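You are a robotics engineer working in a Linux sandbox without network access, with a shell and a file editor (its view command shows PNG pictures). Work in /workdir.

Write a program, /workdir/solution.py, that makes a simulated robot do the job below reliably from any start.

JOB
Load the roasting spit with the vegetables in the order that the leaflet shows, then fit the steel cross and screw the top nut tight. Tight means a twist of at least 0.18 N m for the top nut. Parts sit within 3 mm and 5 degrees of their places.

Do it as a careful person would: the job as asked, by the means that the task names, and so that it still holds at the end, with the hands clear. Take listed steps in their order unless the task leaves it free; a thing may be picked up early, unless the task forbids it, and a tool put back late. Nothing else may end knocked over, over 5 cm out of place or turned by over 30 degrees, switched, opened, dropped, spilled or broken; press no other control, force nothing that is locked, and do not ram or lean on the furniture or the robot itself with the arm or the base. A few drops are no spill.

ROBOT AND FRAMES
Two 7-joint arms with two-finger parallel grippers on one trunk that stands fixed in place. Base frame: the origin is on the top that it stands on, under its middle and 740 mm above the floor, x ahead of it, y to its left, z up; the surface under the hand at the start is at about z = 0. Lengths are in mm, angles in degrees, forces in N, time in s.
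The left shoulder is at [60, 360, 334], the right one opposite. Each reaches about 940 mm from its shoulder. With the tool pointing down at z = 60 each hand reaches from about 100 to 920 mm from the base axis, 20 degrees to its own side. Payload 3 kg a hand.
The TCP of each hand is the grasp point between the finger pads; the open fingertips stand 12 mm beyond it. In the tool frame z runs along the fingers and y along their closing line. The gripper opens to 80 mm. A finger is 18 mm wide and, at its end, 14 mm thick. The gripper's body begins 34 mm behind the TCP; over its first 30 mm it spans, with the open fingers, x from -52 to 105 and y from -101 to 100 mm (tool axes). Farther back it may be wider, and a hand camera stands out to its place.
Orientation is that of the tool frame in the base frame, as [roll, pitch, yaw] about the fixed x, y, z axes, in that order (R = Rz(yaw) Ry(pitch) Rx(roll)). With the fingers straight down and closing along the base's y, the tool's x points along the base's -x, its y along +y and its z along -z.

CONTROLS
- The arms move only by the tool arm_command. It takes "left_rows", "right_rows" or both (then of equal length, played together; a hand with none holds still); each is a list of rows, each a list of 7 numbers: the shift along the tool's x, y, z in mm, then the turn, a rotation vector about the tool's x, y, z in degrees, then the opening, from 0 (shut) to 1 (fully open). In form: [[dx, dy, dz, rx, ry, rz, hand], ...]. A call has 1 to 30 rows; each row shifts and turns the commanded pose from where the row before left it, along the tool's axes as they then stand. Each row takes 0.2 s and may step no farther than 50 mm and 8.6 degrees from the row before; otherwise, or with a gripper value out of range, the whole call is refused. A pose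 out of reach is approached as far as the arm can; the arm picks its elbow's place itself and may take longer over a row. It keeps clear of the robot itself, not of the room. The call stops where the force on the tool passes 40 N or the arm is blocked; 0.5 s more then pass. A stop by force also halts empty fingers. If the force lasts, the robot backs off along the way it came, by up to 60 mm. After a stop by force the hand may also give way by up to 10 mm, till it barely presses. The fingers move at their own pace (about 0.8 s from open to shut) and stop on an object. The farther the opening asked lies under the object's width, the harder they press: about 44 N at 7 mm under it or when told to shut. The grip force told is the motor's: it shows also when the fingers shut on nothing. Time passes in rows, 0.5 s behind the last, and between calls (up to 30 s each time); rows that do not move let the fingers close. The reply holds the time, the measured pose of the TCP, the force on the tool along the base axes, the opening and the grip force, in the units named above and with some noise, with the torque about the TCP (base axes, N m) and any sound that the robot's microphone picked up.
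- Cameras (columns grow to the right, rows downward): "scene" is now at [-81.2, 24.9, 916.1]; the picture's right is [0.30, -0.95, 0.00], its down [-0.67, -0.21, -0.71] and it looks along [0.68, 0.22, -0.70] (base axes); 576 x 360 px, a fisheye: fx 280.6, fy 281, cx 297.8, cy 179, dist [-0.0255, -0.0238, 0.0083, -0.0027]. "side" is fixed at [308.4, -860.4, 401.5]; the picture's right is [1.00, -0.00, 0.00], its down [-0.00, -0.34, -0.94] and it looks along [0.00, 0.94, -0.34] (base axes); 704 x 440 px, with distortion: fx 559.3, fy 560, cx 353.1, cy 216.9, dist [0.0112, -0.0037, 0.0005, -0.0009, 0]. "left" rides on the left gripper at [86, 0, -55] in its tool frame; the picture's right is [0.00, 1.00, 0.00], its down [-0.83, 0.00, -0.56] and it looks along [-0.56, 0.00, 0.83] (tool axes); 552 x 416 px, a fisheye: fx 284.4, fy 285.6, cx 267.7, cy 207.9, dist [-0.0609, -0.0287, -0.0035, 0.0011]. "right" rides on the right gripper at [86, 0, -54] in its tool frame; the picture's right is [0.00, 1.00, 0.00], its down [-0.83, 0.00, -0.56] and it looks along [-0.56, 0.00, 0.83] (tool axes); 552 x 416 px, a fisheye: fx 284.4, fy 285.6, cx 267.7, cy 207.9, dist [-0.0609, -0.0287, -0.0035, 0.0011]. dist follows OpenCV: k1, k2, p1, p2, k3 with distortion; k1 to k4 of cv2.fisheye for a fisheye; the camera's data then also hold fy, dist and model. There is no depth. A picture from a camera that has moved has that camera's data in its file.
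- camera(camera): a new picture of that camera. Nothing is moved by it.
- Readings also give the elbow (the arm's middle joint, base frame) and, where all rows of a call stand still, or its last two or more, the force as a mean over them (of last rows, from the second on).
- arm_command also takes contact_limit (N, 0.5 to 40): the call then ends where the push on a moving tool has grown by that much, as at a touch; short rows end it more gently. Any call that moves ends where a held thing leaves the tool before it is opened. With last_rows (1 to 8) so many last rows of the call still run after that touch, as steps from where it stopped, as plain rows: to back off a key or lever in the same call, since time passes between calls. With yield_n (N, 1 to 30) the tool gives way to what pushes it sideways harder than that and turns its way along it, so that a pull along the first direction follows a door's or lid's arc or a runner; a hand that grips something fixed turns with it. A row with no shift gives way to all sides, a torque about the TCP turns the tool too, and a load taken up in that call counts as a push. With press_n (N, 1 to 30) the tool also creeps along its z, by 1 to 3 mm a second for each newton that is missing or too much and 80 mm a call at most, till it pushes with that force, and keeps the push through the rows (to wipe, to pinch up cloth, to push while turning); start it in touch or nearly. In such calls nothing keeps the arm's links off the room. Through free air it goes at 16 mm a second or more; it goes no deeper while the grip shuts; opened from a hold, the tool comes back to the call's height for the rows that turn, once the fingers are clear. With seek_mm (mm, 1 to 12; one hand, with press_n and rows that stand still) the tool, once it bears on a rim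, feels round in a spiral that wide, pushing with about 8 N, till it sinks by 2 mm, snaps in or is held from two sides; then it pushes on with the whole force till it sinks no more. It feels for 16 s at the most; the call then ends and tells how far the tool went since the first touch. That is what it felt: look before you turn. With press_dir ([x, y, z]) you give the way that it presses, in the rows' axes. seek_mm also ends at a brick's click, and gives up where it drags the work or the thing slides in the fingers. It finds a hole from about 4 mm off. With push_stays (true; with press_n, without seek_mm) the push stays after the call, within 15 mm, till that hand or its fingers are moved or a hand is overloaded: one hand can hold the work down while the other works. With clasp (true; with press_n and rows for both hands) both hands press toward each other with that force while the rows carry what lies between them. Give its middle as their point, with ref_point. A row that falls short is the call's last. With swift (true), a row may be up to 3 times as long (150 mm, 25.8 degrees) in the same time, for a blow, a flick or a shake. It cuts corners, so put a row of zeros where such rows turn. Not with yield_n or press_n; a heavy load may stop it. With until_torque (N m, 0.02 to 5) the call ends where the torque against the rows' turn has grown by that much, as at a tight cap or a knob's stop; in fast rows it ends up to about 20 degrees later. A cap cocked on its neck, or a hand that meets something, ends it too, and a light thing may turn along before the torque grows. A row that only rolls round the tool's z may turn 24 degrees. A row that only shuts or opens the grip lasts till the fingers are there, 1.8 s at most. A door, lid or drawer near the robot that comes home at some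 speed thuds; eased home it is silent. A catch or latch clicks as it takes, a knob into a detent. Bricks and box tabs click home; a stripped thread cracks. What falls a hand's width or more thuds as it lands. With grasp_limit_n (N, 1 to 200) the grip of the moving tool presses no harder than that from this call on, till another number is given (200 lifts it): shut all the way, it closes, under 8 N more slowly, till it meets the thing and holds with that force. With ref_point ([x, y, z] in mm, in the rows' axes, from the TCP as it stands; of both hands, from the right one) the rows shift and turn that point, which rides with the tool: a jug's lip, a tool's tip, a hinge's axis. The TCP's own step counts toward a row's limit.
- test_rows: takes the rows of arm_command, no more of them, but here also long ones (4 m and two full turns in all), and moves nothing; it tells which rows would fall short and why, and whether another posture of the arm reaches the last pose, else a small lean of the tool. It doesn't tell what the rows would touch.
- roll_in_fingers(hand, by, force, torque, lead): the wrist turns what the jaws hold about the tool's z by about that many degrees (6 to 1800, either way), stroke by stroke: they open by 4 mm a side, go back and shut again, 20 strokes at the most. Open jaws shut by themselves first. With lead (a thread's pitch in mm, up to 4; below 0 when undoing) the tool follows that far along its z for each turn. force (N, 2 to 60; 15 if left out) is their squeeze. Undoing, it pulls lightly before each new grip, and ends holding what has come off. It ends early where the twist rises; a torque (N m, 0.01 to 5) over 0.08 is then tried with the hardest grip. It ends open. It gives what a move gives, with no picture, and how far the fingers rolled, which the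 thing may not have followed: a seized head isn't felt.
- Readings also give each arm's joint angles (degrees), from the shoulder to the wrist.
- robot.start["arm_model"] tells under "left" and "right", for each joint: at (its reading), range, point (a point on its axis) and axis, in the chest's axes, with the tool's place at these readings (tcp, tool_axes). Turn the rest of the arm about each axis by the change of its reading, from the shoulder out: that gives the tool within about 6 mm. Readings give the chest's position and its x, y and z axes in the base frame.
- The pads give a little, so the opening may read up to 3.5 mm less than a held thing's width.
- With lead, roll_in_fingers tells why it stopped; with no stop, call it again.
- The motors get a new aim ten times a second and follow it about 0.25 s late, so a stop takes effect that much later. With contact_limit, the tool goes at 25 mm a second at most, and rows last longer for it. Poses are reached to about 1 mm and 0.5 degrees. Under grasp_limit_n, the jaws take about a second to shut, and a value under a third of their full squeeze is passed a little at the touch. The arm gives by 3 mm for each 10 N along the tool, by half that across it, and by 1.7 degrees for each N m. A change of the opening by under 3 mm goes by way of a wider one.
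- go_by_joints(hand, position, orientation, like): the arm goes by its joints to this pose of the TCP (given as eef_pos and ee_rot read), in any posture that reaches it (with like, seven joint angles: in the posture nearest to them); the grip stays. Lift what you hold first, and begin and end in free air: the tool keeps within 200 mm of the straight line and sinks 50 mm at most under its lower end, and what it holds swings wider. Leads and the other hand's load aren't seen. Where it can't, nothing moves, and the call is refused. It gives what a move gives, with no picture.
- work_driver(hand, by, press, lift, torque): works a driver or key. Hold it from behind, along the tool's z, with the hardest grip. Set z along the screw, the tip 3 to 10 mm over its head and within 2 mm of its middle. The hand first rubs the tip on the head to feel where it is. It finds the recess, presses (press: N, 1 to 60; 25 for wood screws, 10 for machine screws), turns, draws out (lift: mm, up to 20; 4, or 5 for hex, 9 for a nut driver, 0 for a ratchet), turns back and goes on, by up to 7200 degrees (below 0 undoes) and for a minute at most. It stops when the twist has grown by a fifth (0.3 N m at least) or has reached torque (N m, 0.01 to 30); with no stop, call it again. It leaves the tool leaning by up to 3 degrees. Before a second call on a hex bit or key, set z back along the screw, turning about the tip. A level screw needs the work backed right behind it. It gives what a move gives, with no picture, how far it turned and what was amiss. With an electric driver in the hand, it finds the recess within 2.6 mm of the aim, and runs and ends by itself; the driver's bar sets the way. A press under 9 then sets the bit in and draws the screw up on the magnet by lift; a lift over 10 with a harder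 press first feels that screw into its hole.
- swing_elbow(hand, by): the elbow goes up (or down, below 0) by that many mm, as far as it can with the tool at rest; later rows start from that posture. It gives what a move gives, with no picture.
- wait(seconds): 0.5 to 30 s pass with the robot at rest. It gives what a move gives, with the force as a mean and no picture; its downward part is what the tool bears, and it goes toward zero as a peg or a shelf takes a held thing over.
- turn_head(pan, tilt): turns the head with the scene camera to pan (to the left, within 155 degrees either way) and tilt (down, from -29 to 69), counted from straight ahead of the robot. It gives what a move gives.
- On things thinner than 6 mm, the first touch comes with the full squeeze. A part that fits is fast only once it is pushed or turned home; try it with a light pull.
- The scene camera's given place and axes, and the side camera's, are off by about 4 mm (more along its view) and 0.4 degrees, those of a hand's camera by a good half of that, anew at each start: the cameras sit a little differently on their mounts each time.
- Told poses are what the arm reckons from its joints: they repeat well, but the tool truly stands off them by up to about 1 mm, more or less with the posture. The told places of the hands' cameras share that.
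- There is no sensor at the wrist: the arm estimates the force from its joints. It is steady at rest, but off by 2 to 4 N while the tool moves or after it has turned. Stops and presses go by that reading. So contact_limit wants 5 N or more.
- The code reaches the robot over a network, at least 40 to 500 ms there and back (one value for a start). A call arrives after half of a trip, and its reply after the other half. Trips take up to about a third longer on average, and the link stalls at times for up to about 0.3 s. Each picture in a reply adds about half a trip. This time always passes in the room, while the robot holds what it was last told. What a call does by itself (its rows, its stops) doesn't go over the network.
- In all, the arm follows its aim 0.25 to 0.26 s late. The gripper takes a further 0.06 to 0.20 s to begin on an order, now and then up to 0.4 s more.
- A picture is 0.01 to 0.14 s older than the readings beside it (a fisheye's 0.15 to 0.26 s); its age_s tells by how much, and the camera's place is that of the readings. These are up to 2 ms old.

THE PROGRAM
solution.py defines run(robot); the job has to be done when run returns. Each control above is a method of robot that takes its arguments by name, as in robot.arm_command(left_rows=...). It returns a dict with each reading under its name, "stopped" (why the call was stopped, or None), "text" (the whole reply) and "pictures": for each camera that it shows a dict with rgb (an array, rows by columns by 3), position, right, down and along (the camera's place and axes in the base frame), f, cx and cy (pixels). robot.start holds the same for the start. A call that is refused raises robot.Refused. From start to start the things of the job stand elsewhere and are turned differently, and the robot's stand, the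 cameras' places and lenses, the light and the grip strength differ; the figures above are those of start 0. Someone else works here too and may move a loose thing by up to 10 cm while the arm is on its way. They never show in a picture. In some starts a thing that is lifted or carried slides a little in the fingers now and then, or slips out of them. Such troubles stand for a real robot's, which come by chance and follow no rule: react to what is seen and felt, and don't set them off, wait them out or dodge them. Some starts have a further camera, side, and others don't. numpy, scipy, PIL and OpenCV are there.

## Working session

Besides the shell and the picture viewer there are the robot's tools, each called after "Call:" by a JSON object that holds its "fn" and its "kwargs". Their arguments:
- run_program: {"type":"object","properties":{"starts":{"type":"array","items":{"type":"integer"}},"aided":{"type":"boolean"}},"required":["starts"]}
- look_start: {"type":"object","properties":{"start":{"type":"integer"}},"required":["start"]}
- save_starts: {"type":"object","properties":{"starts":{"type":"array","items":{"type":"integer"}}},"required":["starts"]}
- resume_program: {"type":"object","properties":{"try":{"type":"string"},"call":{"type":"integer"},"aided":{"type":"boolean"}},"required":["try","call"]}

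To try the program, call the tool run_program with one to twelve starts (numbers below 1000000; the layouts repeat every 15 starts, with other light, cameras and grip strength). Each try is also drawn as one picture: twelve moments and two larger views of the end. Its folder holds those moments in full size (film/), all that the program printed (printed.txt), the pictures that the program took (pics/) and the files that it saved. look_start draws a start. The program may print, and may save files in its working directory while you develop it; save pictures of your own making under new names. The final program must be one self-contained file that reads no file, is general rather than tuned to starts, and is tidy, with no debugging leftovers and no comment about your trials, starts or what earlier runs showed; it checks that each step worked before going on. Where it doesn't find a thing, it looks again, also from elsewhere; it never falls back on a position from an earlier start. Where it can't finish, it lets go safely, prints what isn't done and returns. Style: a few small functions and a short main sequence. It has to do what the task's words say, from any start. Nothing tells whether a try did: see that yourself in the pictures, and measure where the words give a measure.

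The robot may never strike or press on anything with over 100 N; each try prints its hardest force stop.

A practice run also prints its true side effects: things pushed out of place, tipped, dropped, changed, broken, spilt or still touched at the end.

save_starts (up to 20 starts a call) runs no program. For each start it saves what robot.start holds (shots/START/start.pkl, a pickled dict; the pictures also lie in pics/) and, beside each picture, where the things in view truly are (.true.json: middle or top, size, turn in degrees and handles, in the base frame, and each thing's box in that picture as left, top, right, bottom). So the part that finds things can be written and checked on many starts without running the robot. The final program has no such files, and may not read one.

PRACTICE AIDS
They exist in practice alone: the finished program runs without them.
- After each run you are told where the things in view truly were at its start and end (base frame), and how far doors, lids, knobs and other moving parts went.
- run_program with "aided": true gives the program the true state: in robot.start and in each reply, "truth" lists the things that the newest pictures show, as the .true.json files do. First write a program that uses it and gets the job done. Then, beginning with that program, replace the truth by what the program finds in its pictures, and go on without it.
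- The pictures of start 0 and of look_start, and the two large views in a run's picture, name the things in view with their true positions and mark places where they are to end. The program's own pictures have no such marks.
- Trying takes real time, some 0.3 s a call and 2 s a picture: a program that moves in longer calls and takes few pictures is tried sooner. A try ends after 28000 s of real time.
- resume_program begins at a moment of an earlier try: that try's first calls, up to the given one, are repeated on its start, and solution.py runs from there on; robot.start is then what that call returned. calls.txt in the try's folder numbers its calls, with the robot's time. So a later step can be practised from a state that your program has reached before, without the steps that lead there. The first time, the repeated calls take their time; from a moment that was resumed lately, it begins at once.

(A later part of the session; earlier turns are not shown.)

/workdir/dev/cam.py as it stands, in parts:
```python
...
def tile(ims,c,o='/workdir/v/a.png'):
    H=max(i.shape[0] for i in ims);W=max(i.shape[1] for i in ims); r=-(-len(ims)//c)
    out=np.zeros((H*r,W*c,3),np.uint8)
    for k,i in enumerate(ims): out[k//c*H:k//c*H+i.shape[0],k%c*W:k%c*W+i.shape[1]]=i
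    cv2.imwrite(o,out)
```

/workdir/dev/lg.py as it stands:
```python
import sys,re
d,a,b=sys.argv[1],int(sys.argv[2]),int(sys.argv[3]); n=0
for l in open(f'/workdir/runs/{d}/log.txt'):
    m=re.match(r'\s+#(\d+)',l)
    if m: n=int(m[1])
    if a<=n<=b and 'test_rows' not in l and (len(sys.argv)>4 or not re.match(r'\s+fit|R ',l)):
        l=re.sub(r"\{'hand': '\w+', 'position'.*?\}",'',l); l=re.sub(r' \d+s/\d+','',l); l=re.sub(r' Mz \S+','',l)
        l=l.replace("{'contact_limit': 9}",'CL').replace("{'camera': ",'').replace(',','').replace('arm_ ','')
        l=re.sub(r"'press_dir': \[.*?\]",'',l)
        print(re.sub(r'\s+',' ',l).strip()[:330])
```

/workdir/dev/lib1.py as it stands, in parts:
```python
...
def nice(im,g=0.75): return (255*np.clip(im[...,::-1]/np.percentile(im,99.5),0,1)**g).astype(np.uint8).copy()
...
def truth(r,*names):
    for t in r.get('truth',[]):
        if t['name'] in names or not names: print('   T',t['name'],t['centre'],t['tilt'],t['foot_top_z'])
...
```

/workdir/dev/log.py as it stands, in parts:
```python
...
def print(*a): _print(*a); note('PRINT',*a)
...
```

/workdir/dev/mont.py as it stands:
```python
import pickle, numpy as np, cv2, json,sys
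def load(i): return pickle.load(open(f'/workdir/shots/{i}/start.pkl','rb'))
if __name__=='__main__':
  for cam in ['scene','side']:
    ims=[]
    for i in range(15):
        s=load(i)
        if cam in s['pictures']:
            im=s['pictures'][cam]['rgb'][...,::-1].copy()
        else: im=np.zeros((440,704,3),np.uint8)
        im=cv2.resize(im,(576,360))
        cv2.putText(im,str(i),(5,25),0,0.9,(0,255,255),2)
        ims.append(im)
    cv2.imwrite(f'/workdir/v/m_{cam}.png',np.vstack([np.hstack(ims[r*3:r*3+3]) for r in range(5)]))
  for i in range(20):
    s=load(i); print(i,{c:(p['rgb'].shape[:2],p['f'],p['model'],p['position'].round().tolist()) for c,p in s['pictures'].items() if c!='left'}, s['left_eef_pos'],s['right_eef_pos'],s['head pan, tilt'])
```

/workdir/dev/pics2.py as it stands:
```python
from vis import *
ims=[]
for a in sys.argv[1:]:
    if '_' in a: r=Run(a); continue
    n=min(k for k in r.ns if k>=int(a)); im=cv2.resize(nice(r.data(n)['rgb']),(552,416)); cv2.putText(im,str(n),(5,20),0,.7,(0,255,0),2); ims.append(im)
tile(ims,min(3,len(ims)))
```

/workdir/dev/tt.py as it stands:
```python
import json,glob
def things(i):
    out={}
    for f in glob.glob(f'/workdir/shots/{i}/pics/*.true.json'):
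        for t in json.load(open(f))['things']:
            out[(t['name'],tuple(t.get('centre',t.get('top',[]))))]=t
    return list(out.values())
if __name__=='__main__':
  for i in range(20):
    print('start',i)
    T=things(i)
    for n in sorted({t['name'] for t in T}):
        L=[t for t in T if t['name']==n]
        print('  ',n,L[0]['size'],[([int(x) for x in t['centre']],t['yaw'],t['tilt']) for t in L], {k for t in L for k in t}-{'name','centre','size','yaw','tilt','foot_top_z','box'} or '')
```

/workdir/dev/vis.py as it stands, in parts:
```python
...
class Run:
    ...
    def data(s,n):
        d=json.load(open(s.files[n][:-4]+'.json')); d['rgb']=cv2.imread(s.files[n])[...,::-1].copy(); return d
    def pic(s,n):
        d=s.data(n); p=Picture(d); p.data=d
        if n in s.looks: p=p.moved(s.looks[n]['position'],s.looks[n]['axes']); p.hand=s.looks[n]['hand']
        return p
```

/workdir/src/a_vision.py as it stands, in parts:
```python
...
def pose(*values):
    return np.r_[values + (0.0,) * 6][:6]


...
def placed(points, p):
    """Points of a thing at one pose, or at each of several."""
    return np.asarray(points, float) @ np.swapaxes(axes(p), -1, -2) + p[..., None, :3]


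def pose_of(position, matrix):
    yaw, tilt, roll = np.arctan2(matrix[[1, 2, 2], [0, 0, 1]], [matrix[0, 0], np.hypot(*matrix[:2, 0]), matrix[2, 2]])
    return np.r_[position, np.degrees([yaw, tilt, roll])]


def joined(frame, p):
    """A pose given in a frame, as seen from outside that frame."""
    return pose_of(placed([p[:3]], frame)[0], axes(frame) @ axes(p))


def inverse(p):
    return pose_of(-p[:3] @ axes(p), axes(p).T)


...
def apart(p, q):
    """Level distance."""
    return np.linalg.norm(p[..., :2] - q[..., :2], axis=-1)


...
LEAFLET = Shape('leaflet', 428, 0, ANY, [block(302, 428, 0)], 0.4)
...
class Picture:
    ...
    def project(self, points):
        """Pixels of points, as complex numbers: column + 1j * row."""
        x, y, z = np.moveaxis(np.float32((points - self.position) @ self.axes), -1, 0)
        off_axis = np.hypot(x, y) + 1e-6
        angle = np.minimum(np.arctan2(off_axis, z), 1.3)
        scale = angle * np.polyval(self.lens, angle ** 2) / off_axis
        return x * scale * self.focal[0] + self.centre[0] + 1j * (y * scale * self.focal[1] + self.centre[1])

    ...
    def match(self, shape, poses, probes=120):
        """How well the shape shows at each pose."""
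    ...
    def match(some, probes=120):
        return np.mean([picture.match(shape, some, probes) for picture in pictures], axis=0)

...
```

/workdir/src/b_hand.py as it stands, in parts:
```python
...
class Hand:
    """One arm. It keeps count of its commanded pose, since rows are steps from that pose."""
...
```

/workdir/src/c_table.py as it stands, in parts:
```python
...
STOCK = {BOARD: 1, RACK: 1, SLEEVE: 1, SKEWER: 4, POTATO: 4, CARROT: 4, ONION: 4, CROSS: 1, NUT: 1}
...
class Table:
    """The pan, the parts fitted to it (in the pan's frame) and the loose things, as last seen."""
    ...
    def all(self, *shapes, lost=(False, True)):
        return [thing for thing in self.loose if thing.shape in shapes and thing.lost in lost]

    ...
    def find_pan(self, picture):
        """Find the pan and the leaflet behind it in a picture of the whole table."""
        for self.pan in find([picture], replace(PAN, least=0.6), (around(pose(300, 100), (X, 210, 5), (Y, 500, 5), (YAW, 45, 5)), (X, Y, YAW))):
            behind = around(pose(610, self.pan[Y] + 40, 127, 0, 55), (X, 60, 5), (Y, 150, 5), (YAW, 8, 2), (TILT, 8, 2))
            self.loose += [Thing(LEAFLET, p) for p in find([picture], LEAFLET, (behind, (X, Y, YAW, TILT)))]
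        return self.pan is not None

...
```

View /workdir/v/a.png

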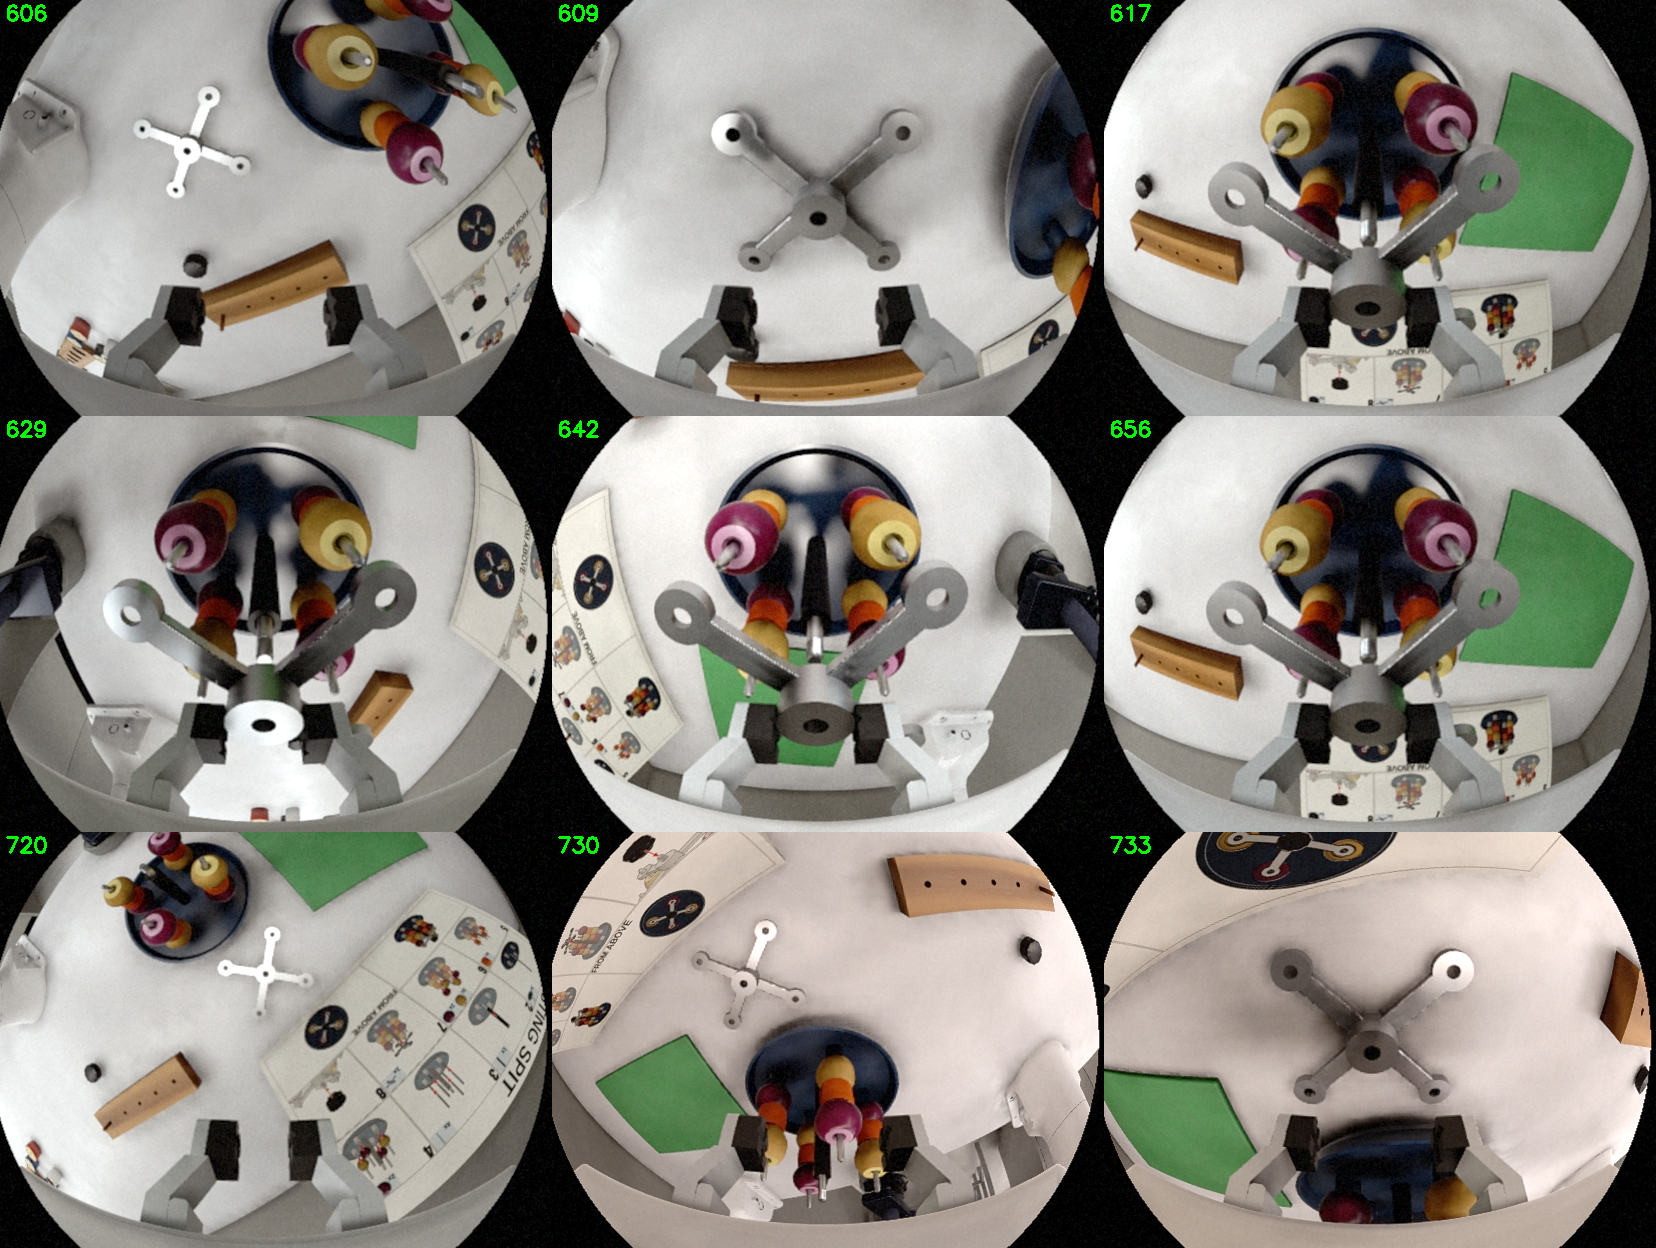

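```bash
cd /workdir; f(){ n=$(grep "$2" -B3 runs/$1/log.txt | grep -o '#[0-9]*' | head -1 | tr -d '#'); echo == $1 $n; python dev/lg.py $1 $((n-$3)) $((n+3)) | cut -c1-170; }; f 014_start13 'to be set down' 3; f 014_start23 'to be set down' 12; f 014_start24 'to be set down' 14; grep 'passed its limit' runs/014_start24/log.txt | cut -c1-200
```

```text
== 014_start13 669
SET DOWN [432.3 -7.4 13.6 -89.1 -0. 0. ]
#668 l [431.5 -7.1 224.8] [-179.9 -0.1 91.0] F [-0.5 0.7 -0.9] w 27.5 26.5 q [48 4 -4 131 0 45 -45]
#669 l [431.2 -6.9 73.5] [-179.9 -0.1 91.0] F [0.8 -0.1 -0.7] w 27.5 26.2 q [49 23 -4 132 4 25 -47]
#670 l CL [432.0 -7.2 24.3] [-179.9 -0.1 91.0] F [0.8 -0.3 -2.6] w 27.5 26.1 q [48 30 -3 130 4 20 -47] stopped in row 15 (left hand): the force on the tool changed by as 
#671 l CL [432.1 -7.2 24.2] [-179.9 -0.1 91.0] F [-0.7 -0.2 -2.6] w 27.5 26.2 q [48 30 -3 130 4 20 -47] stopped in row 2 (left hand): the force on the tool changed by as 
PRINT cross: something is in the way where it was to be set down
#672 l [430.6 -6.6 225.3] [-179.9 -0.1 91.0] F [1.3 -0.7 -3.3] w 27.5 26.4 q [48 4 -3 131 0 46 -44]
== 014_start23 593
#581 go_b l [322.5 556.1 224.7] [-179.9 -11.6 -155.5] F [0.6 1.5 3.5] w 57.6 0.1 q [-30 -23 -6 158 -5 57 -7]
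#582 camera 'left'}
#583 l [342.1 483.0 224.9] [-179.8 -11.7 -135.6] F [2.0 -2.1 2.8] w 57.6 0.0 q [-26 -27 1 162 5 57 16]
#584 l [342.5 483.0 88.3] [-179.8 -11.8 -135.7] F [0.8 -1.6 3.9] w 57.6 0.1 q [-24 -2 0 165 9 28 12]
#585 camera 'left'}
pinpoint [331.5 473.4 26.5 -0.5 0. 0. ] False
#586 l [338.8 480.0 70.6] [-179.8 -11.7 -135.7] F [1.3 1.1 1.4] w 57.6 0.0 q [-24 2 0 165 11 24 11]
#587 l CL [332.8 474.5 31.5] [-179.8 -11.7 -135.7] F [0.7 -2.4 1.7] w 57.6 0.0 q [-24 11 2 165 16 16 7]
#588 l [333.2 474.5 31.6] [-180.0 -12.0 -135.6] F [-0.9 -2.0 2.1] w 39.5 32.0 q [-24 11 2 165 15 16 8]
load [-0.9 0. -5.4 0. 12. 0. ]
#589 l [332.9 474.3 225.2] [-180.0 -12.1 -135.6] F [2.3 -2.3 -1.0] w 38.7 31.6 q [-26 -30 1 163 5 58 16]
SET DOWN [419.2 269.9 22.1 44.4 -12. 0. ]
#591 l [419.7 270.1 225.5] [-180.0 -12.1 -135.6] F [1.0 -2.7 -0.9] w 38.7 32.0 q [-8 -18 19 153 20 53 41]
#592 go_b l [419.5 270.4 226.0] [179.9 -12.1 -135.6] F [-0.1 -1.9 -0.5] w 38.7 31.9 q [8 -18 3 154 14 52 46]
#593 l [419.5 270.0 82.4] [179.9 -12.0 -135.6] F [0.6 -2.3 0.8] w 38.7 32.1 q [9 6 4 156 22 26 37]
#594 l CL [419.1 270.1 33.7] [179.9 -12.0 -135.6] F [-1.3 2.0 -0.3] w 38.7 32.1 q [8 16 6 154 28 19 32] stopped in row 15 (left hand): the force on the tool changed by as
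#595 l CL [419.1 270.1 33.6] [179.9 -12.0 -135.6] F [1.8 0.2 0.4] w 38.7 32.0 q [8 16 6 154 28 19 32] stopped in row 2 (left hand): the force on the tool changed by as mu
PRINT onion: something is in the way where it was to be set down
#596 l [418.9 270.2 224.8] [179.9 -12.1 -135.6] F [1.2 -0.5 -0.5] w 38.7 31.5 q [8 -18 2 154 13 52 46]
== 014_start24 643
#629 camera 'left'}
#630 l [170.9 -145.6 224.9] [-180.0 0.0 119.7] F [2.4 0.9 0.6] w 51.0 0.0 q [53 3 24 132 -2 45 19]
#631 go_b l [170.8 -145.7 224.8] [-180.0 0.0 119.7] F [1.6 1.6 1.5] w 51.0 0.1 q [66 3 12 132 -1 45 18]
#632 l [170.4 -145.8 77.9] [179.9 -0.1 119.7] F [1.6 1.0 1.4] w 51.0 0.1 q [67 22 10 133 -9 26 24]
#633 camera 'left'}
pinpoint [ 171.4 -144.5 11.3 -0.4 0. 0. ] False
#634 l [171.0 -144.9 60.0] [179.9 -0.1 119.7] F [1.4 0.6 1.9] w 51.0 0.1 q [67 24 9 133 -10 23 24]
#635 l CL [171.2 -145.0 20.0] [179.9 -0.1 119.7] F [-1.1 -1.7 -1.0] w 51.0 0.0 q [69 30 7 131 -12 19 26]
#636 l [171.2 -145.0 19.9] [179.9 -0.1 119.7] F [-1.1 -1.8 -1.1] w 33.0 27.7 q [69 30 7 131 -12 19 26]
load [-0.3 0. -8.6 0. 0.1 0. ]
#637 l [171.7 -145.0 225.4] [-180.0 0.0 119.7] F [-0.6 0.3 -1.7] w 33.0 28.1 q [62 3 15 132 -1 45 18]
#638 go_b l [171.6 -145.0 225.2] [-180.0 -0.1 119.7] F [-0.5 0.3 -1.8] w 33.0 27.8 q [62 3 15 132 -1 45 18]
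SET DOWN [352.9 64.9 12.6 104.7 -0.1 0. ]
#640 l [282.2 -46.7 225.0] [-179.9 -0.1 -158.1] F [-1.7 -3.0 -5.0] w 33.0 28.1 q [52 -5 9 142 1 43 82]
#641 l [352.9 64.9 224.9] [179.8 0.1 -75.6] F [-3.2 -3.9 -6.9] w 33.0 28.2 q [-24 -35 70 148 42 54 119]
#642 go_b l [352.7 64.8 225.2] [179.8 0.0 -75.3] F [-4.3 -3.2 -5.7] w 33.0 28.0 q [-35 -63 77 145 64 75 104]
#643 l [352.9 66.0 72.4] [179.9 0.0 -75.3] F [-3.5 -4.5 -7.5] w 33.0 28.1 q [-48 -58 105 145 81 56 98]
#644 l CL [352.3 65.5 21.9] [179.9 0.0 -75.3] F [0.5 0.9 1.8] w 33.0 27.9 q [-60 -51 119 143 83 44 96] stopped in row 15 (left hand): the force on the tool changed by as 
#645 l CL [352.3 65.5 21.9] [179.9 0.0 -75.3] F [-2.3 0.3 4.1] w 33.0 27.7 q [-60 -51 119 143 83 44 96] stopped in row 3 (left hand): the force on the tool changed by as 
PRINT nut: something is in the way where it was to be set down
#646 l [351.9 65.6 224.6] [179.9 0.1 -75.7] F [-1.6 -1.0 -0.1] w 33.0 28.1 q [-30 -48 75 147 53 63 111]
   #730 1142s/2216 arm_ l {'contact_limit': 9} [353.2, 65.2, 20.9] [180.0, -0.3, -75.5] F [0.4, 0.8, 0.1] Mz 0.11 w 32.9 27.6 q [-60, -51, 119, 143, 84, 43, 95] stops so far: 1, the hardest at 40 N st
   #808 1272s/2500 arm_ l {'contact_limit': 9} [353.0, 64.9, 21.0] [-179.9, -0.2, -75.5] F [1.8, -1.1, 0.9] Mz 0.02 w 32.9 27.3 q [-60, -51, 119, 143, 84, 43, 95] stops so far: 2, the hardest at 40 N 
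   #820 1292s/2542 arm_ l {'contact_limit': 9} [353.2, 65.2, 21.2] [-179.9, -0.2, -75.5] F [-0.9, 2.0, 0.3] Mz -0.2 w 32.9 27.6 q [-60, -51, 119, 143, 84, 43, 95] stops so far: 3, the hardest at 40 N 
   #826 1303s/2564 arm_ l {'contact_limit': 9} [352.7, 65.1, 20.9] [-179.9, -0.2, -75.5] F [-0.8, -0.8, 0.0] Mz -0.14 w 32.9 28.3 q [-60, -51, 119, 143, 84, 43, 95] stops so far: 4, the hardest at 40 
```

View /workdir/runs/014_start24/film.png

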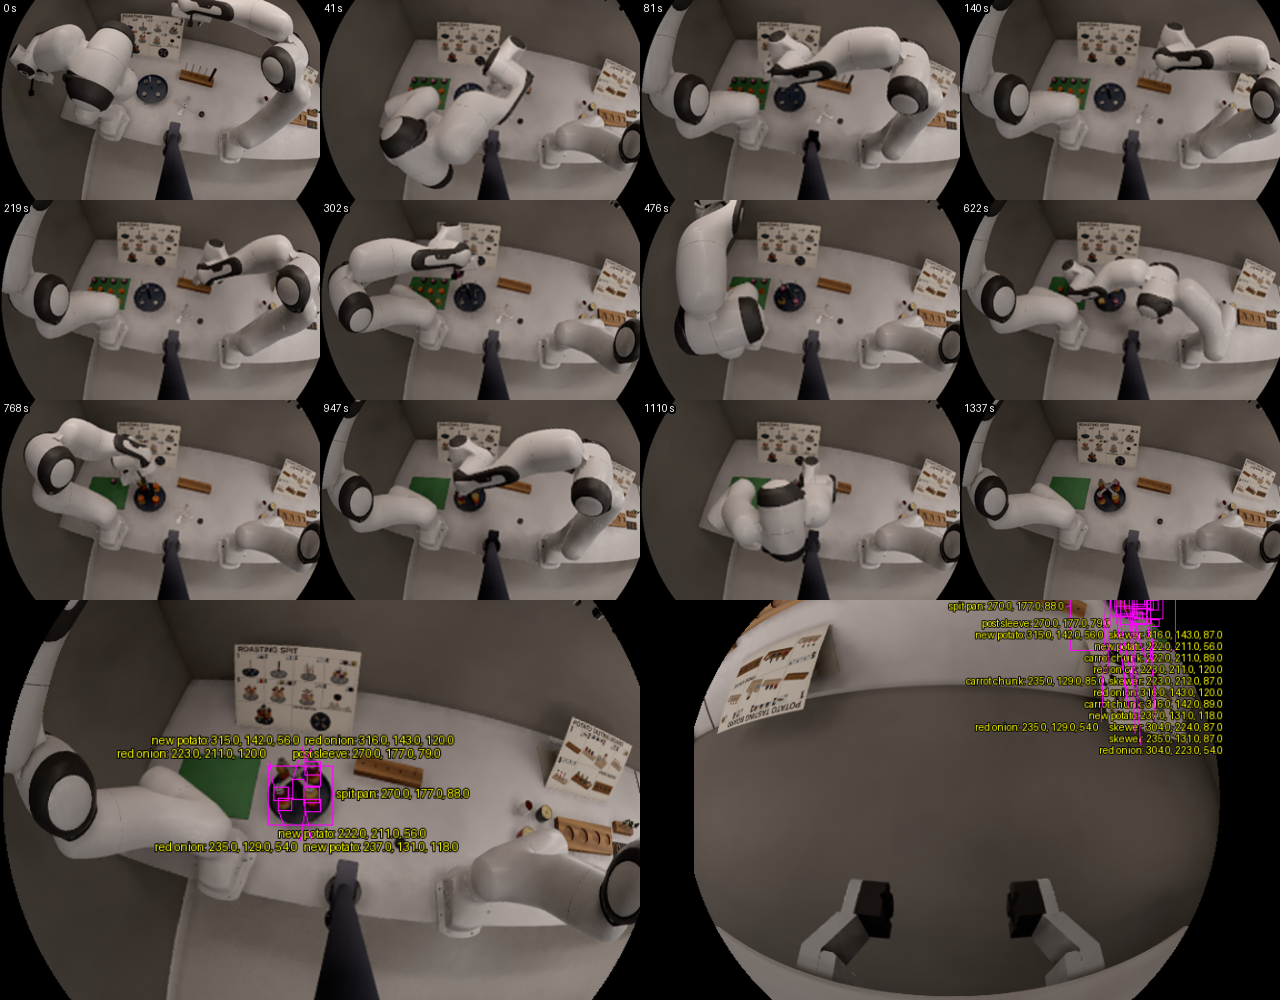

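```bash
cd /workdir/dev; cat > slides.py <<'E'
from vis import *
import re
nums=lambda s:[float(x) for x in re.findall(r'-?\d+\.\d*(?:e-?\d+)?',s)]
SH={s.name:s for s in STOCK}
def held_pics(d):
    r=Run(d); held=None; out=[]
    for l in open(r.d+'/log.txt'):
        if l.startswith('PICK'): name=l.split()[1]; held=None
        elif l.startswith('load'): held=np.array(nums(l)); first=True
        elif l.startswith('seated') or 'slipped out' in l: held=None
        elif re.match(r'\s+#\d+ camera',l) and held is not None:
            n=int(l.split()[0][1:])
            if r.looks[n]['width']<SH[name].width+3:
                hand=r.looks[n]['hand']; T=[t for t in r.truth[n] if name in t['name'] and np.linalg.norm(t['centre']-joined(hand,held)[:3])<25]
                out.append((n,SH[name],held,(placed([T[0]['centre']],inverse(hand))[0]-held[:3],T[0]['tilt'],T[0]['yaw']) if T else None,first)); first=False
    return r,out
if __name__=='__main__':
  for d in sys.argv[1:]:
    r,out=held_pics(d); ok=[]
    for n,s,held,t,first in out:
        if t and first:
            if np.abs(t[0]).max()>2.2 or t[1]>1: print(d,n,s.name,'hand tilt %.0f'%r.looks[n]['hand'][4],t[0].round(1),'tilt',t[1],'w',r.looks[n]['width'])
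            else: ok.append(t[0])
    if ok: print(d,len(ok),np.mean(ok,0),np.std(ok,0))
E
python slides.py $(cd ../runs; ls -d 013_* 014_*); grep -h 'left the\|leaves\|slid' ../runs/014_*/log.txt | sed 's/.*q \[[^]]*\]//' | cut -c1-250 | sort | uniq -c
```

```text
013_start20 230 potato hand tilt -0 [ 0.9 -0.3 -2.8] tilt 0 w 37.8
013_start20 14 [-0.21 -0.13 -0.56] [0.68 0.38 0.88]
013_start22 15 [-0.06  0.17 -0.87] [0.72 0.41 0.91]
014_start13 321 carrot hand tilt 0 [-0.5 -0.  -3.6] tilt 0 w 31.5
014_start13 482 onion hand tilt 0 [ 0.4 -0.2 -4.2] tilt 0 w 36.8
014_start13 595 onion hand tilt 0 [ 0.4 -0.4 -2.2] tilt 180 w 38.5
014_start13 12 [-0.25  0.3  -0.9 ] [0.53 0.43 0.7 ]
014_start16 177 skewer hand tilt -0 [-4.3 -0.2  0.5] tilt 4 w 5.2
014_start16 4 [0.38 0.1  0.07] [0.45 0.18 0.31]
014_start17 168 skewer hand tilt -0 [-3.9 -0.2  0.7] tilt 4 w 5.2
014_start17 4 [ 0.44 -0.09 -0.02] [0.52 0.31 0.25]
014_start18 260 onion hand tilt -0 [ 1.1 -0.3 -3.7] tilt 0 w 38.9
014_start18 351 carrot hand tilt -0 [ 0.7  0.3 -2.3] tilt 0 w 31.7
014_start18 474 onion hand tilt -0 [ 1.5 -0.3 -2.5] tilt 0 w 37.6
014_start18 12 [-0.04 -0.08 -0.9 ] [0.7  0.35 1.06]
014_start2 214 potato hand tilt -0 [ 0.5 -0.  -2.8] tilt 0 w 37.4
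014_start2 641 onion hand tilt 0 [ 0.7  0.  -1.1] tilt 179 w 36.7
014_start2 13 [ 0.06 -0.03 -0.93] [0.76 0.29 0.95]
014_start21 484 onion hand tilt 0 [ 1.2 -0.5 -2.6] tilt 0 w 39.5
014_start21 14 [ 0.05  0.09 -0.71] [0.57 0.39 0.52]
014_start23 12 [ 0.44  0.14 -0.76] [0.62 0.34 0.64]
014_start24 206 onion hand tilt -12 [ 2.3 -0.1 -1. ] tilt 0 w 36.7
014_start24 408 carrot hand tilt 0 [-0.   0.  -2.3] tilt 0 w 31.8
014_start24 527 onion hand tilt -12 [ 0.6  0.7 -2.4] tilt 0 w 39.4
014_start24 12 [-0.54  0.05 -0.59] [0.68 0.49 0.94]
014_start26 197 onion hand tilt 0 [-0.5  0.8 -3.8] tilt 0 w 39.4
014_start26 226 potato hand tilt -0 [-0.4  0.3 -2.6] tilt 0 w 37.7
014_start26 13 [-0.32 -0.34 -0.83] [0.75 0.55 0.75]
014_start27 262 onion hand tilt 0 [ 1.4  0.1 -3.8] tilt 0 w 38.9
014_start27 515 potato hand tilt -40 [ 0.9  0.  -2.6] tilt 0 w 37.5
014_start27 13 [-0.04  0.11 -0.97] [0.81 0.24 0.78]
014_start28 283 onion hand tilt -0 [ 0.2 -0.4 -2.7] tilt 0 w 37.4
014_start28 308 potato hand tilt -0 [-0.7  0.6 -2.7] tilt 0 w 37.9
014_start28 589 onion hand tilt -24 [-1.4 -1.2 -1.6] tilt 177 w 39.4
014_start28 12 [-0.41 -0.01 -0.81] [0.71 0.35 0.86]
      1  heard: thud stopped in row 21 (left hand): the held thing left the tool; the commanded pose is now the measured one
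      1  heard: thud stopped in row 6 (left hand): the held thing left the tool; the commanded pose is now the measured one
      1  heard: thud stopped in row 7 (left hand): the held thing left the tool; the commanded pose is now the measured one
      1  stopped in row 1 (left hand): the held thing left the tool; the commanded pose is now the measured one
      1  stopped in row 6 (left hand): the held thing left the tool; the commanded pose is now the measured one
      3  stopped in row 6 (right hand): the held thing left the tool; the commanded pose is now the measured one
```

```bash
cd /workdir/dev; cat > track.py <<'E'
from vis import *
def hp(r,h): return pose_of(r[h+'_eef_pos'],Rotation.from_euler('xyz',r[h+'_ee_rot'],degrees=True).as_matrix()@Hand.DOWN)
for d in sys.argv[1:]:
    L=[l for l in pickle.load(open(f'/workdir/runs/{d}/log.pkl','rb')) if l[1] in('arm_command','go_by_joints')]
    for h in('left','right'):
        cur=None; lifts=0
        for i,(n,name,kw,r) in enumerate(L):
            holding=r[h+'_grasp_force']>8 and r[h+'_gripper_width']>2; p=hp(r,h); T=r.get('truth',[])
            if holding and cur is None:
                c=[t for t in T if np.linalg.norm(t['centre']-p[:3])<(70 if t['size'][2]>100 else 20) and 'pan' not in t['name']]
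                cur=dict(t=c[0] if c else None,n=n,p=p); 
                if c: cur['rel']=placed([c[0]['centre']],inverse(p))[0]; cur['yaw']=c[0]['yaw']-p[3]; cur['tilt']=c[0]['tilt']
            elif cur:
                if not holding:
                    if r[h+'_grasp_force']>8:
                        t=cur['t']; T2=L[min(i+3,len(L)-1)][3]['truth']
                        c=min([x for x in T2 if t and x['name']==t['name']] or [None],key=lambda x:x and apart(np.array(x['centre']),p))
                        print(d,h,'SLIP',t and t['name'],'grasp',cur['n'],cur['p'][:3].round(),'at',n,p[:3].round(),'->',c and (c['centre'],c['tilt']))
                    cur=None
                elif cur['t']:
                    c=[t for t in T if t['name']==cur['t']['name'] and np.linalg.norm(placed([t['centre']],inverse(p))[0]-cur['rel'])<30]
                    if c:
                        rel=placed([c[0]['centre']],inverse(p))[0]; dy=(c[0]['yaw']-p[3]-cur['yaw']+180)%360-180
                        if np.abs(rel-cur['rel']).max()>2 : print(d,h,'SLIDE',c[0]['name'],'grasp',cur['n'],'at',n,p[:3].round(),(rel-cur['rel']).round(1),'dyaw %.0f'%dy,'tilt',cur['tilt'],c[0]['tilt'],'CL' if 'contact_limit' in kw or 'press_n' in kw else ''); cur['rel']=rel; cur['yaw']+=dy; cur['tilt']=c[0]['tilt']
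E
python track.py $(cd ../runs; ls -d 011_* 012_* 013_* 014_*) 2>&1 | cut -c1-200
```

```text
011_start28 right SLIP carrot chunk grasp 233 [312. 158.  29.] at 236 [311. 140. 225.] -> ([318.0, 139.0, 23.0], 90)
011_start28 right SLIP None grasp 307 [343. 293.  29.] at 310 [290. 134. 226.] -> None
013_start22 left SLIDE red onion grasp 600 at 605 [430. 180. 224.] [ 2.1 -0.2 -0.1] dyaw -1 tilt 0 0 
014_start13 left SLIP red onion grasp 244 [386. 222.  31.] at 245 [386. 222. 225.] -> ([374.0, 230.0, 27.0], 90)
014_start13 left SLIDE red onion grasp 475 at 478 [365. 178. 225.] [ 0.5  0.2 -2.7] dyaw 0 tilt 0 0 
014_start13 left SLIP None grasp 612 [ 212. -208.   20.] at 715 [432.  -7. 225.] -> None
014_start13 right SLIDE carrot chunk grasp 316 at 317 [311. 158. 226.] [ 0.1  0.4 -2.3] dyaw 0 tilt 0 0 
014_start15 right SLIP post sleeve grasp 62 [ 427. -394.  163.] at 64 [ 426. -393.  324.] -> ([649.0, -310.0, 9.0], 90)
014_start16 right SLIDE skewer grasp 170 at 180 [310. -70. 146.] [-2.1 -0.7  1.1] dyaw 3 tilt 2 6 CL
014_start17 right SLIDE skewer grasp 162 at 173 [382. -64. 169.] [ 1.2 -0.3  2.5] dyaw 3 tilt 2 3 CL
014_start17 right SLIDE skewer grasp 162 at 185 [382. -69. 167.] [-2.4  0.8  2.2] dyaw 1 tilt 3 5 CL
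014_start17 right SLIDE skewer grasp 162 at 187 [377. -65. 139.] [-6.4 -1.9  2. ] dyaw -1 tilt 5 12 CL
014_start2 left SLIP red onion grasp 517 [408. 298.  33.] at 520 [430. 134. 225.] -> ([474.0, 198.0, 19.0], 128)
014_start2 right SLIDE new potato grasp 425 at 432 [381.  19. 134.] [ 1.1 -0.8 -3.5] dyaw -8 tilt 0 2 CL
014_start23 left SLIDE red onion grasp 588 at 589 [333. 474. 225.] [  1.2  -0.1 -10.6] dyaw 1 tilt 0 1 
014_start23 left SLIDE red onion grasp 588 at 683 [419. 267.  82.] [ 0.4 -0.2  2. ] dyaw 9 tilt 1 0 
014_start23 right SLIP skewer grasp 87 [405. -11. 142.] at 89 [403.  -6. 321.] -> ([403.0, -8.0, 81.0], 0)
014_start23 right SLIDE carrot chunk grasp 406 at 410 [231. 307. 225.] [-0.2  0.4 -2.6] dyaw -1 tilt 0 0 
014_start23 right SLIP red onion grasp 565 [360. 157.  24.] at 566 [360. 157. 225.] -> ([367.0, 190.0, 19.0], 90)
014_start28 left SLIP None grasp 413 [335. 387.  28.] at 417 [384. 197. 226.] -> None
014_start28 right SLIP red onion grasp 194 [385. 145.  33.] at 195 [384. 145. 226.] -> ([414.0, 159.0, 27.0], 128)
014_start28 right SLIP carrot chunk grasp 325 [311. 159.  28.] at 326 [311. 159. 226.] -> ([300.0, 146.0, 22.0], 0)
```

```bash
cd /workdir; python dev/lg.py 014_start17 222 232 | cut -c1-170;  python dev/lg.py 014_start17 252 267 | cut -c1-330; grep -h 'inspected' runs/014_start16/log.txt | head -3; cd dev; python pics2.py 014_start17 203 226 256 014_start16 186 196 205;  python - <<'E'
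from vis import *
r=Run('014_start17')
for n in r.ns[-12:]: print(n,[(t['centre'],t['yaw'],t.get('tilt')) for t in r.truth[n] if 'skewer' in t['name']][-1:])
E
```

```text
#222 r [478.7 -11.3 145.6] [-179.6 0.2 -28.4] F [4.8 -3.5 2.5] w 23.3 0.0 q [40 16 0 129 1 35 -112]
#223 camera 'right'}
inspected [ 419.7 -139.1 3. -86. 0. 90. ] False 4
PICK skewer right [ 419.7 -139.1 3. -86. 0. 90. ] [ 472.7 -121.7 10.4 18.2 -10. 0. ] [-54.2 0. -14.6 -0. -80. -0. ]
#225 r [479.2 -11.8 226.3] [-180.0 0.0 -28.5] F [2.7 -2.4 1.9] w 23.3 0.1 q [39 7 1 126 0 47 -112]
#226 r [483.0 -118.3 224.7] [179.9 -9.8 -161.8] F [2.8 -0.2 0.4] w 23.3 0.1 q [36 3 -7 130 3 57 9]
#227 r [482.4 -118.8 69.9] [-180.0 -10.1 -161.7] F [2.4 -0.5 0.7] w 23.3 0.1 q [38 22 -9 132 9 36 4]
#228 camera 'right'}
pinpoint [ 419.7 -139.1 3. -86. 0. 90. ] False
#229 r [479.5 -119.8 50.0] [179.9 -10.0 -161.7] F [1.7 0.5 -0.2] w 23.3 0.1 q [38 24 -8 132 10 34 4]
#230 r CL [474.4 -121.4 19.6] [-180.0 -10.0 -161.7] F [1.1 -1.2 0.7] w 23.3 0.0 q [37 28 -7 132 11 30 3] stopped in row 11 (right hand): the force on the tool changed by 
#231 r CL [474.5 -121.2 19.6] [-180.0 -10.0 -161.7] F [-1.0 -0.7 1.9] w 23.3 0.1 q [37 28 -7 132 11 30 3] stopped in row 3 (right hand): the force on the tool changed by 
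PRINT skewer: something is in the way of the fingers
#232 r [474.8 -121.1 224.9] [179.9 -10.0 -161.7] F [-2.6 0.2 0.9] w 23.3 0.0 q [38 2 -9 132 3 56 9]
#252 r [478.4 -12.1 144.8] [-179.9 -0.1 -28.6] F [0.6 -0.8 2.7] w 23.3 0.2 q [39 16 0 129 0 36 -111]
#253 camera 'right'}
inspected [ 419.7 -139.1 3. -87. 0. 91.5] False 4
PICK skewer right [ 419.7 -139.1 3. -87. 0. 91.5] [ 476.9 -136.1 11.8 3. -28.5 0. ] [-47.6 0. -32.5 -0. -60. -0. ]
#255 r [478.0 -11.3 225.4] [-179.9 -0.1 -28.6] F [1.4 -2.0 1.2] w 23.3 0.1 q [39 7 1 126 0 46 -111]
#256 r [506.1 -134.5 225.1] [-179.6 -28.6 -177.1] F [-0.5 2.6 0.4] w 23.3 0.0 q [38 15 -16 113 13 80 14]
#257 go_b r [506.2 -134.5 224.7] [-179.5 -28.6 -177.0] F [-0.2 0.4 -1.5] w 23.3 0.0 q [23 15 0 113 9 79 16]
#258 r [506.0 -134.9 64.4] [-179.6 -28.6 -177.0] F [-0.1 0.2 0.1] w 23.3 0.1 q [23 31 1 116 10 61 14]
#259 camera 'right'}
pinpoint [ 419.7 -139.1 1. -87. 0. 91.5] False
#260 r [495.6 -135.4 47.1] [-179.6 -28.6 -177.0] F [-2.5 1.7 -0.6] w 23.3 0.0 q [23 32 1 117 10 58 13]
#261 r CL [478.3 -136.7 15.2] [179.7 -28.1 -177.0] F [1.1 -1.2 3.1] w 23.3 0.4 q [23 34 2 120 12 52 13] stopped in row 12 (right hand): the force on the tool changed by as much as was asked; the commanded pose now lies on the row's line as far along as the tool got
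#262 r [478.3 -136.6 15.3] [179.7 -28.1 -177.0] F [1.7 -1.1 2.7] w 4.6 38.4 q [23 34 2 120 12 52 13]
load [-45. 0. -40.3 0. -60.4 0. ]
#263 r [478.3 -136.7 173.2] [179.7 -28.1 -177.0] F [2.8 -2.6 -0.3] w 4.6 38.9 q [22 15 2 122 10 70 16]
#264 r [478.8 -136.3 330.8] [179.7 -28.1 -177.1] F [0.5 -0.9 -0.1] w 4.6 38.9 q [22 4 2 112 10 91 19]
SET DOWN [ 596.3 -275.7 15.7 0. -29.6 0. ]
#266 r [586.1 -261.0 331.0] [179.9 -29.5 -179.4] F [1.8 0.4 1.0] w 4.6 38.9 q [13 17 -4 94 5 99 7] the right wrist leant on something up to 99 N hardest press of base trunk or arm so far: 65 N stops so far: 1 the hardest at 40 N stopped in row 6 (right hand): the force on the tool passed its limit at 40 N (the readings are from 
PRINT skewer: the right arm stopped short
SET DOWN [ 596.3 -275.7 15.7 0. -29.6 0. ]
inspected [ 198.4 -217.1    3.    80.     0.    90. ] True 3
inspected [ -4.1 275.6  10.   71.    0.   70.5] False 1
inspected [ -5.7 283.4 -11.   72.    0.   73.5] False 1
200 [([420.0, -140.0, 3.0], 95.0, 90)]
203 [([420.0, -140.0, 3.0], 95.0, 90)]
207 [([420.0, -140.0, 3.0], 95.0, 90)]
212 [([420.0, -140.0, 3.0], 95.0, 90)]
218 [([420.0, -140.0, 3.0], 95.0, 90)]
223 [([420.0, -140.0, 3.0], 95.0, 90)]
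228 [([420.0, -140.0, 3.0], 95.0, 90)]
236 [([420.0, -140.0, 3.0], 95.0, 90)]
242 [([420.0, -140.0, 3.0], 95.0, 90)]
248 [([420.0, -140.0, 3.0], 95.0, 90)]
253 [([420.0, -140.0, 3.0], 95.0, 90)]
259 [([420.0, -140.0, 3.0], 95.0, 90)]
```

View /workdir/v/a.png

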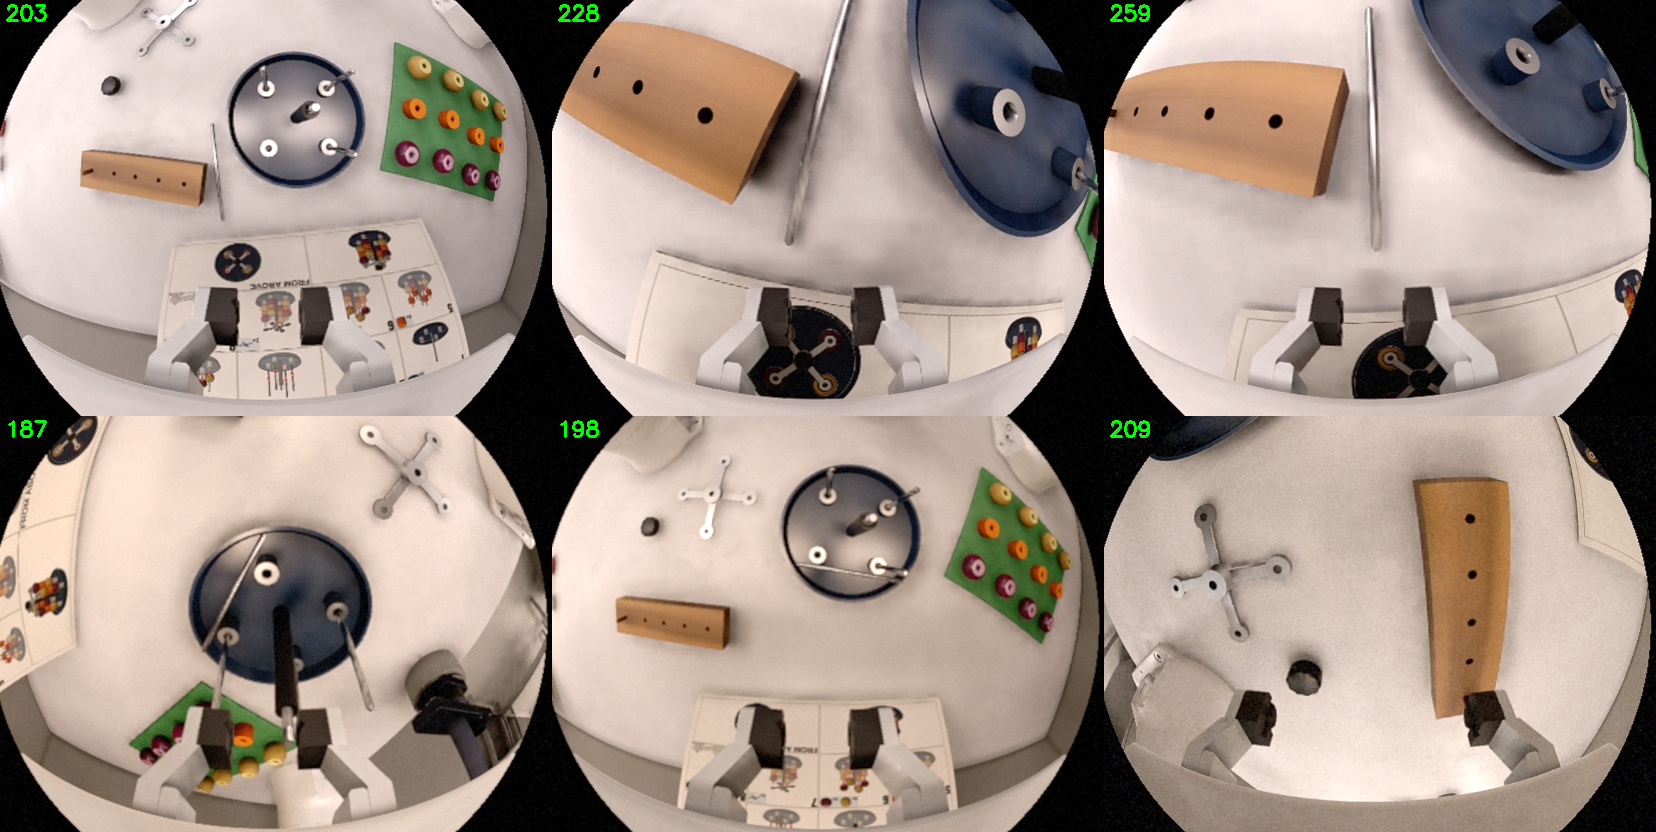

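```bash
cd /workdir/dev; cat > walls.py <<'E'
from vis import *
ims=[]
for d in sorted(glob.glob('/workdir/runs/014_*'))+['013_start20','013_start22']:
    if d.endswith(('start28','start2')): continue
    r=Run(d); T=Table([np.array([60,360,334]),np.array([60,-360,334])]); p=r.pic(r.ns[0]); T.find_pan(p); L=T.all(LEAFLET)
    tp=[t for t in r.truth[r.ns[0]] if 'pan' in t['name']][0]['centre']
    xs=np.arange(950,-150,-3.); ys=np.arange(900,-1000,-3.6)+tp[1]; G=np.stack(np.meshgrid(xs,ys,[0.],indexing='ij'),-1)[:,:,0]
    px=p.project(G); im=cv2.remap(nice(p.data['rgb']),np.float32(px.real),np.float32(px.imag),cv2.INTER_LINEAR)
    g=im.mean(2); out=[]
    for dy in(-400,-550,420):
        j=np.argmin(abs(ys-tp[1]-dy)); col=g[:,j-3:j+4].mean(1); k=np.argmax((col[3:]-col[:-3])[:130]); out.append(xs[k]-4.5)
    print(d[-7:],tp[:2],T.pan[:2].round(),L[0].pose.round() if L else None,'edge',out)
    for x in (750,): cv2.line(im,(0,int((950-x)/3)),(999,int((950-x)/3)),(0,255,0),1)
    for y in (-680,): cv2.line(im,(int((900-y)/3.6),0),(int((900-y)/3.6),999),(0,255,0),1)
    cv2.putText(im,d[-7:],(5,20),0,.6,(0,255,255),2); ims.append(im)
tile(ims,3)
E
python walls.py
```

```text
start13 [264.0, -7.0] [265. -13.] [605.  97. 127.   1.  63.   0.] edge [np.float64(747.5), np.float64(747.5), np.float64(747.5)]
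start15 [282.0, -10.0] [284.  -3.] [623.  32. 127.   0.  58.   0.] edge [np.float64(750.5), np.float64(753.5), np.float64(750.5)]
start16 [271.0, -25.0] [267. -13.] [616. -59. 127.  -2.  65.   0.] edge [np.float64(738.5), np.float64(735.5), np.float64(741.5)]
start17 [342.0, -23.0] [340. -14.] [596.   5. 127.   4.  60.   0.] edge [np.float64(738.5), np.float64(738.5), np.float64(747.5)]
start18 [287.0, -12.0] [296.  -3.] [598. -14. 127.   2.  61.   0.] edge [np.float64(756.5), np.float64(756.5), np.float64(756.5)]
start21 [322.0, -35.0] [322. -37.] [595.  45. 127.  -4.  61.   0.] edge [np.float64(741.5), np.float64(741.5), np.float64(744.5)]
start23 [278.0, 269.0] [279. 267.] [603. 355. 127.  -2.  61.   0.] edge [np.float64(750.5), np.float64(753.5), np.float64(744.5)]
start24 [270.0, 177.0] [276. 177.] [612. 269. 127.   1.  60.   0.] edge [np.float64(759.5), np.float64(759.5), np.float64(756.5)]
start26 [320.0, -4.0] [308.  -4.] [571.  40. 127.  -0.  67.   0.] edge [np.float64(717.5), np.float64(717.5), np.float64(723.5)]
start27 [313.0, 89.0] [308.  88.] [613. 169. 127.   1.  60.   0.] edge [np.float64(738.5), np.float64(738.5), np.float64(738.5)]
start20 [349.0, -20.0] [359. -17.] [602.   8. 127.   3.  58.   0.] edge [np.float64(762.5), np.float64(762.5), np.float64(759.5)]
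start22 [318.0, 265.0] [320. 267.] [571. 371. 127.   7.  58.   0.] edge [np.float64(750.5), np.float64(747.5), np.float64(933.5)]
```

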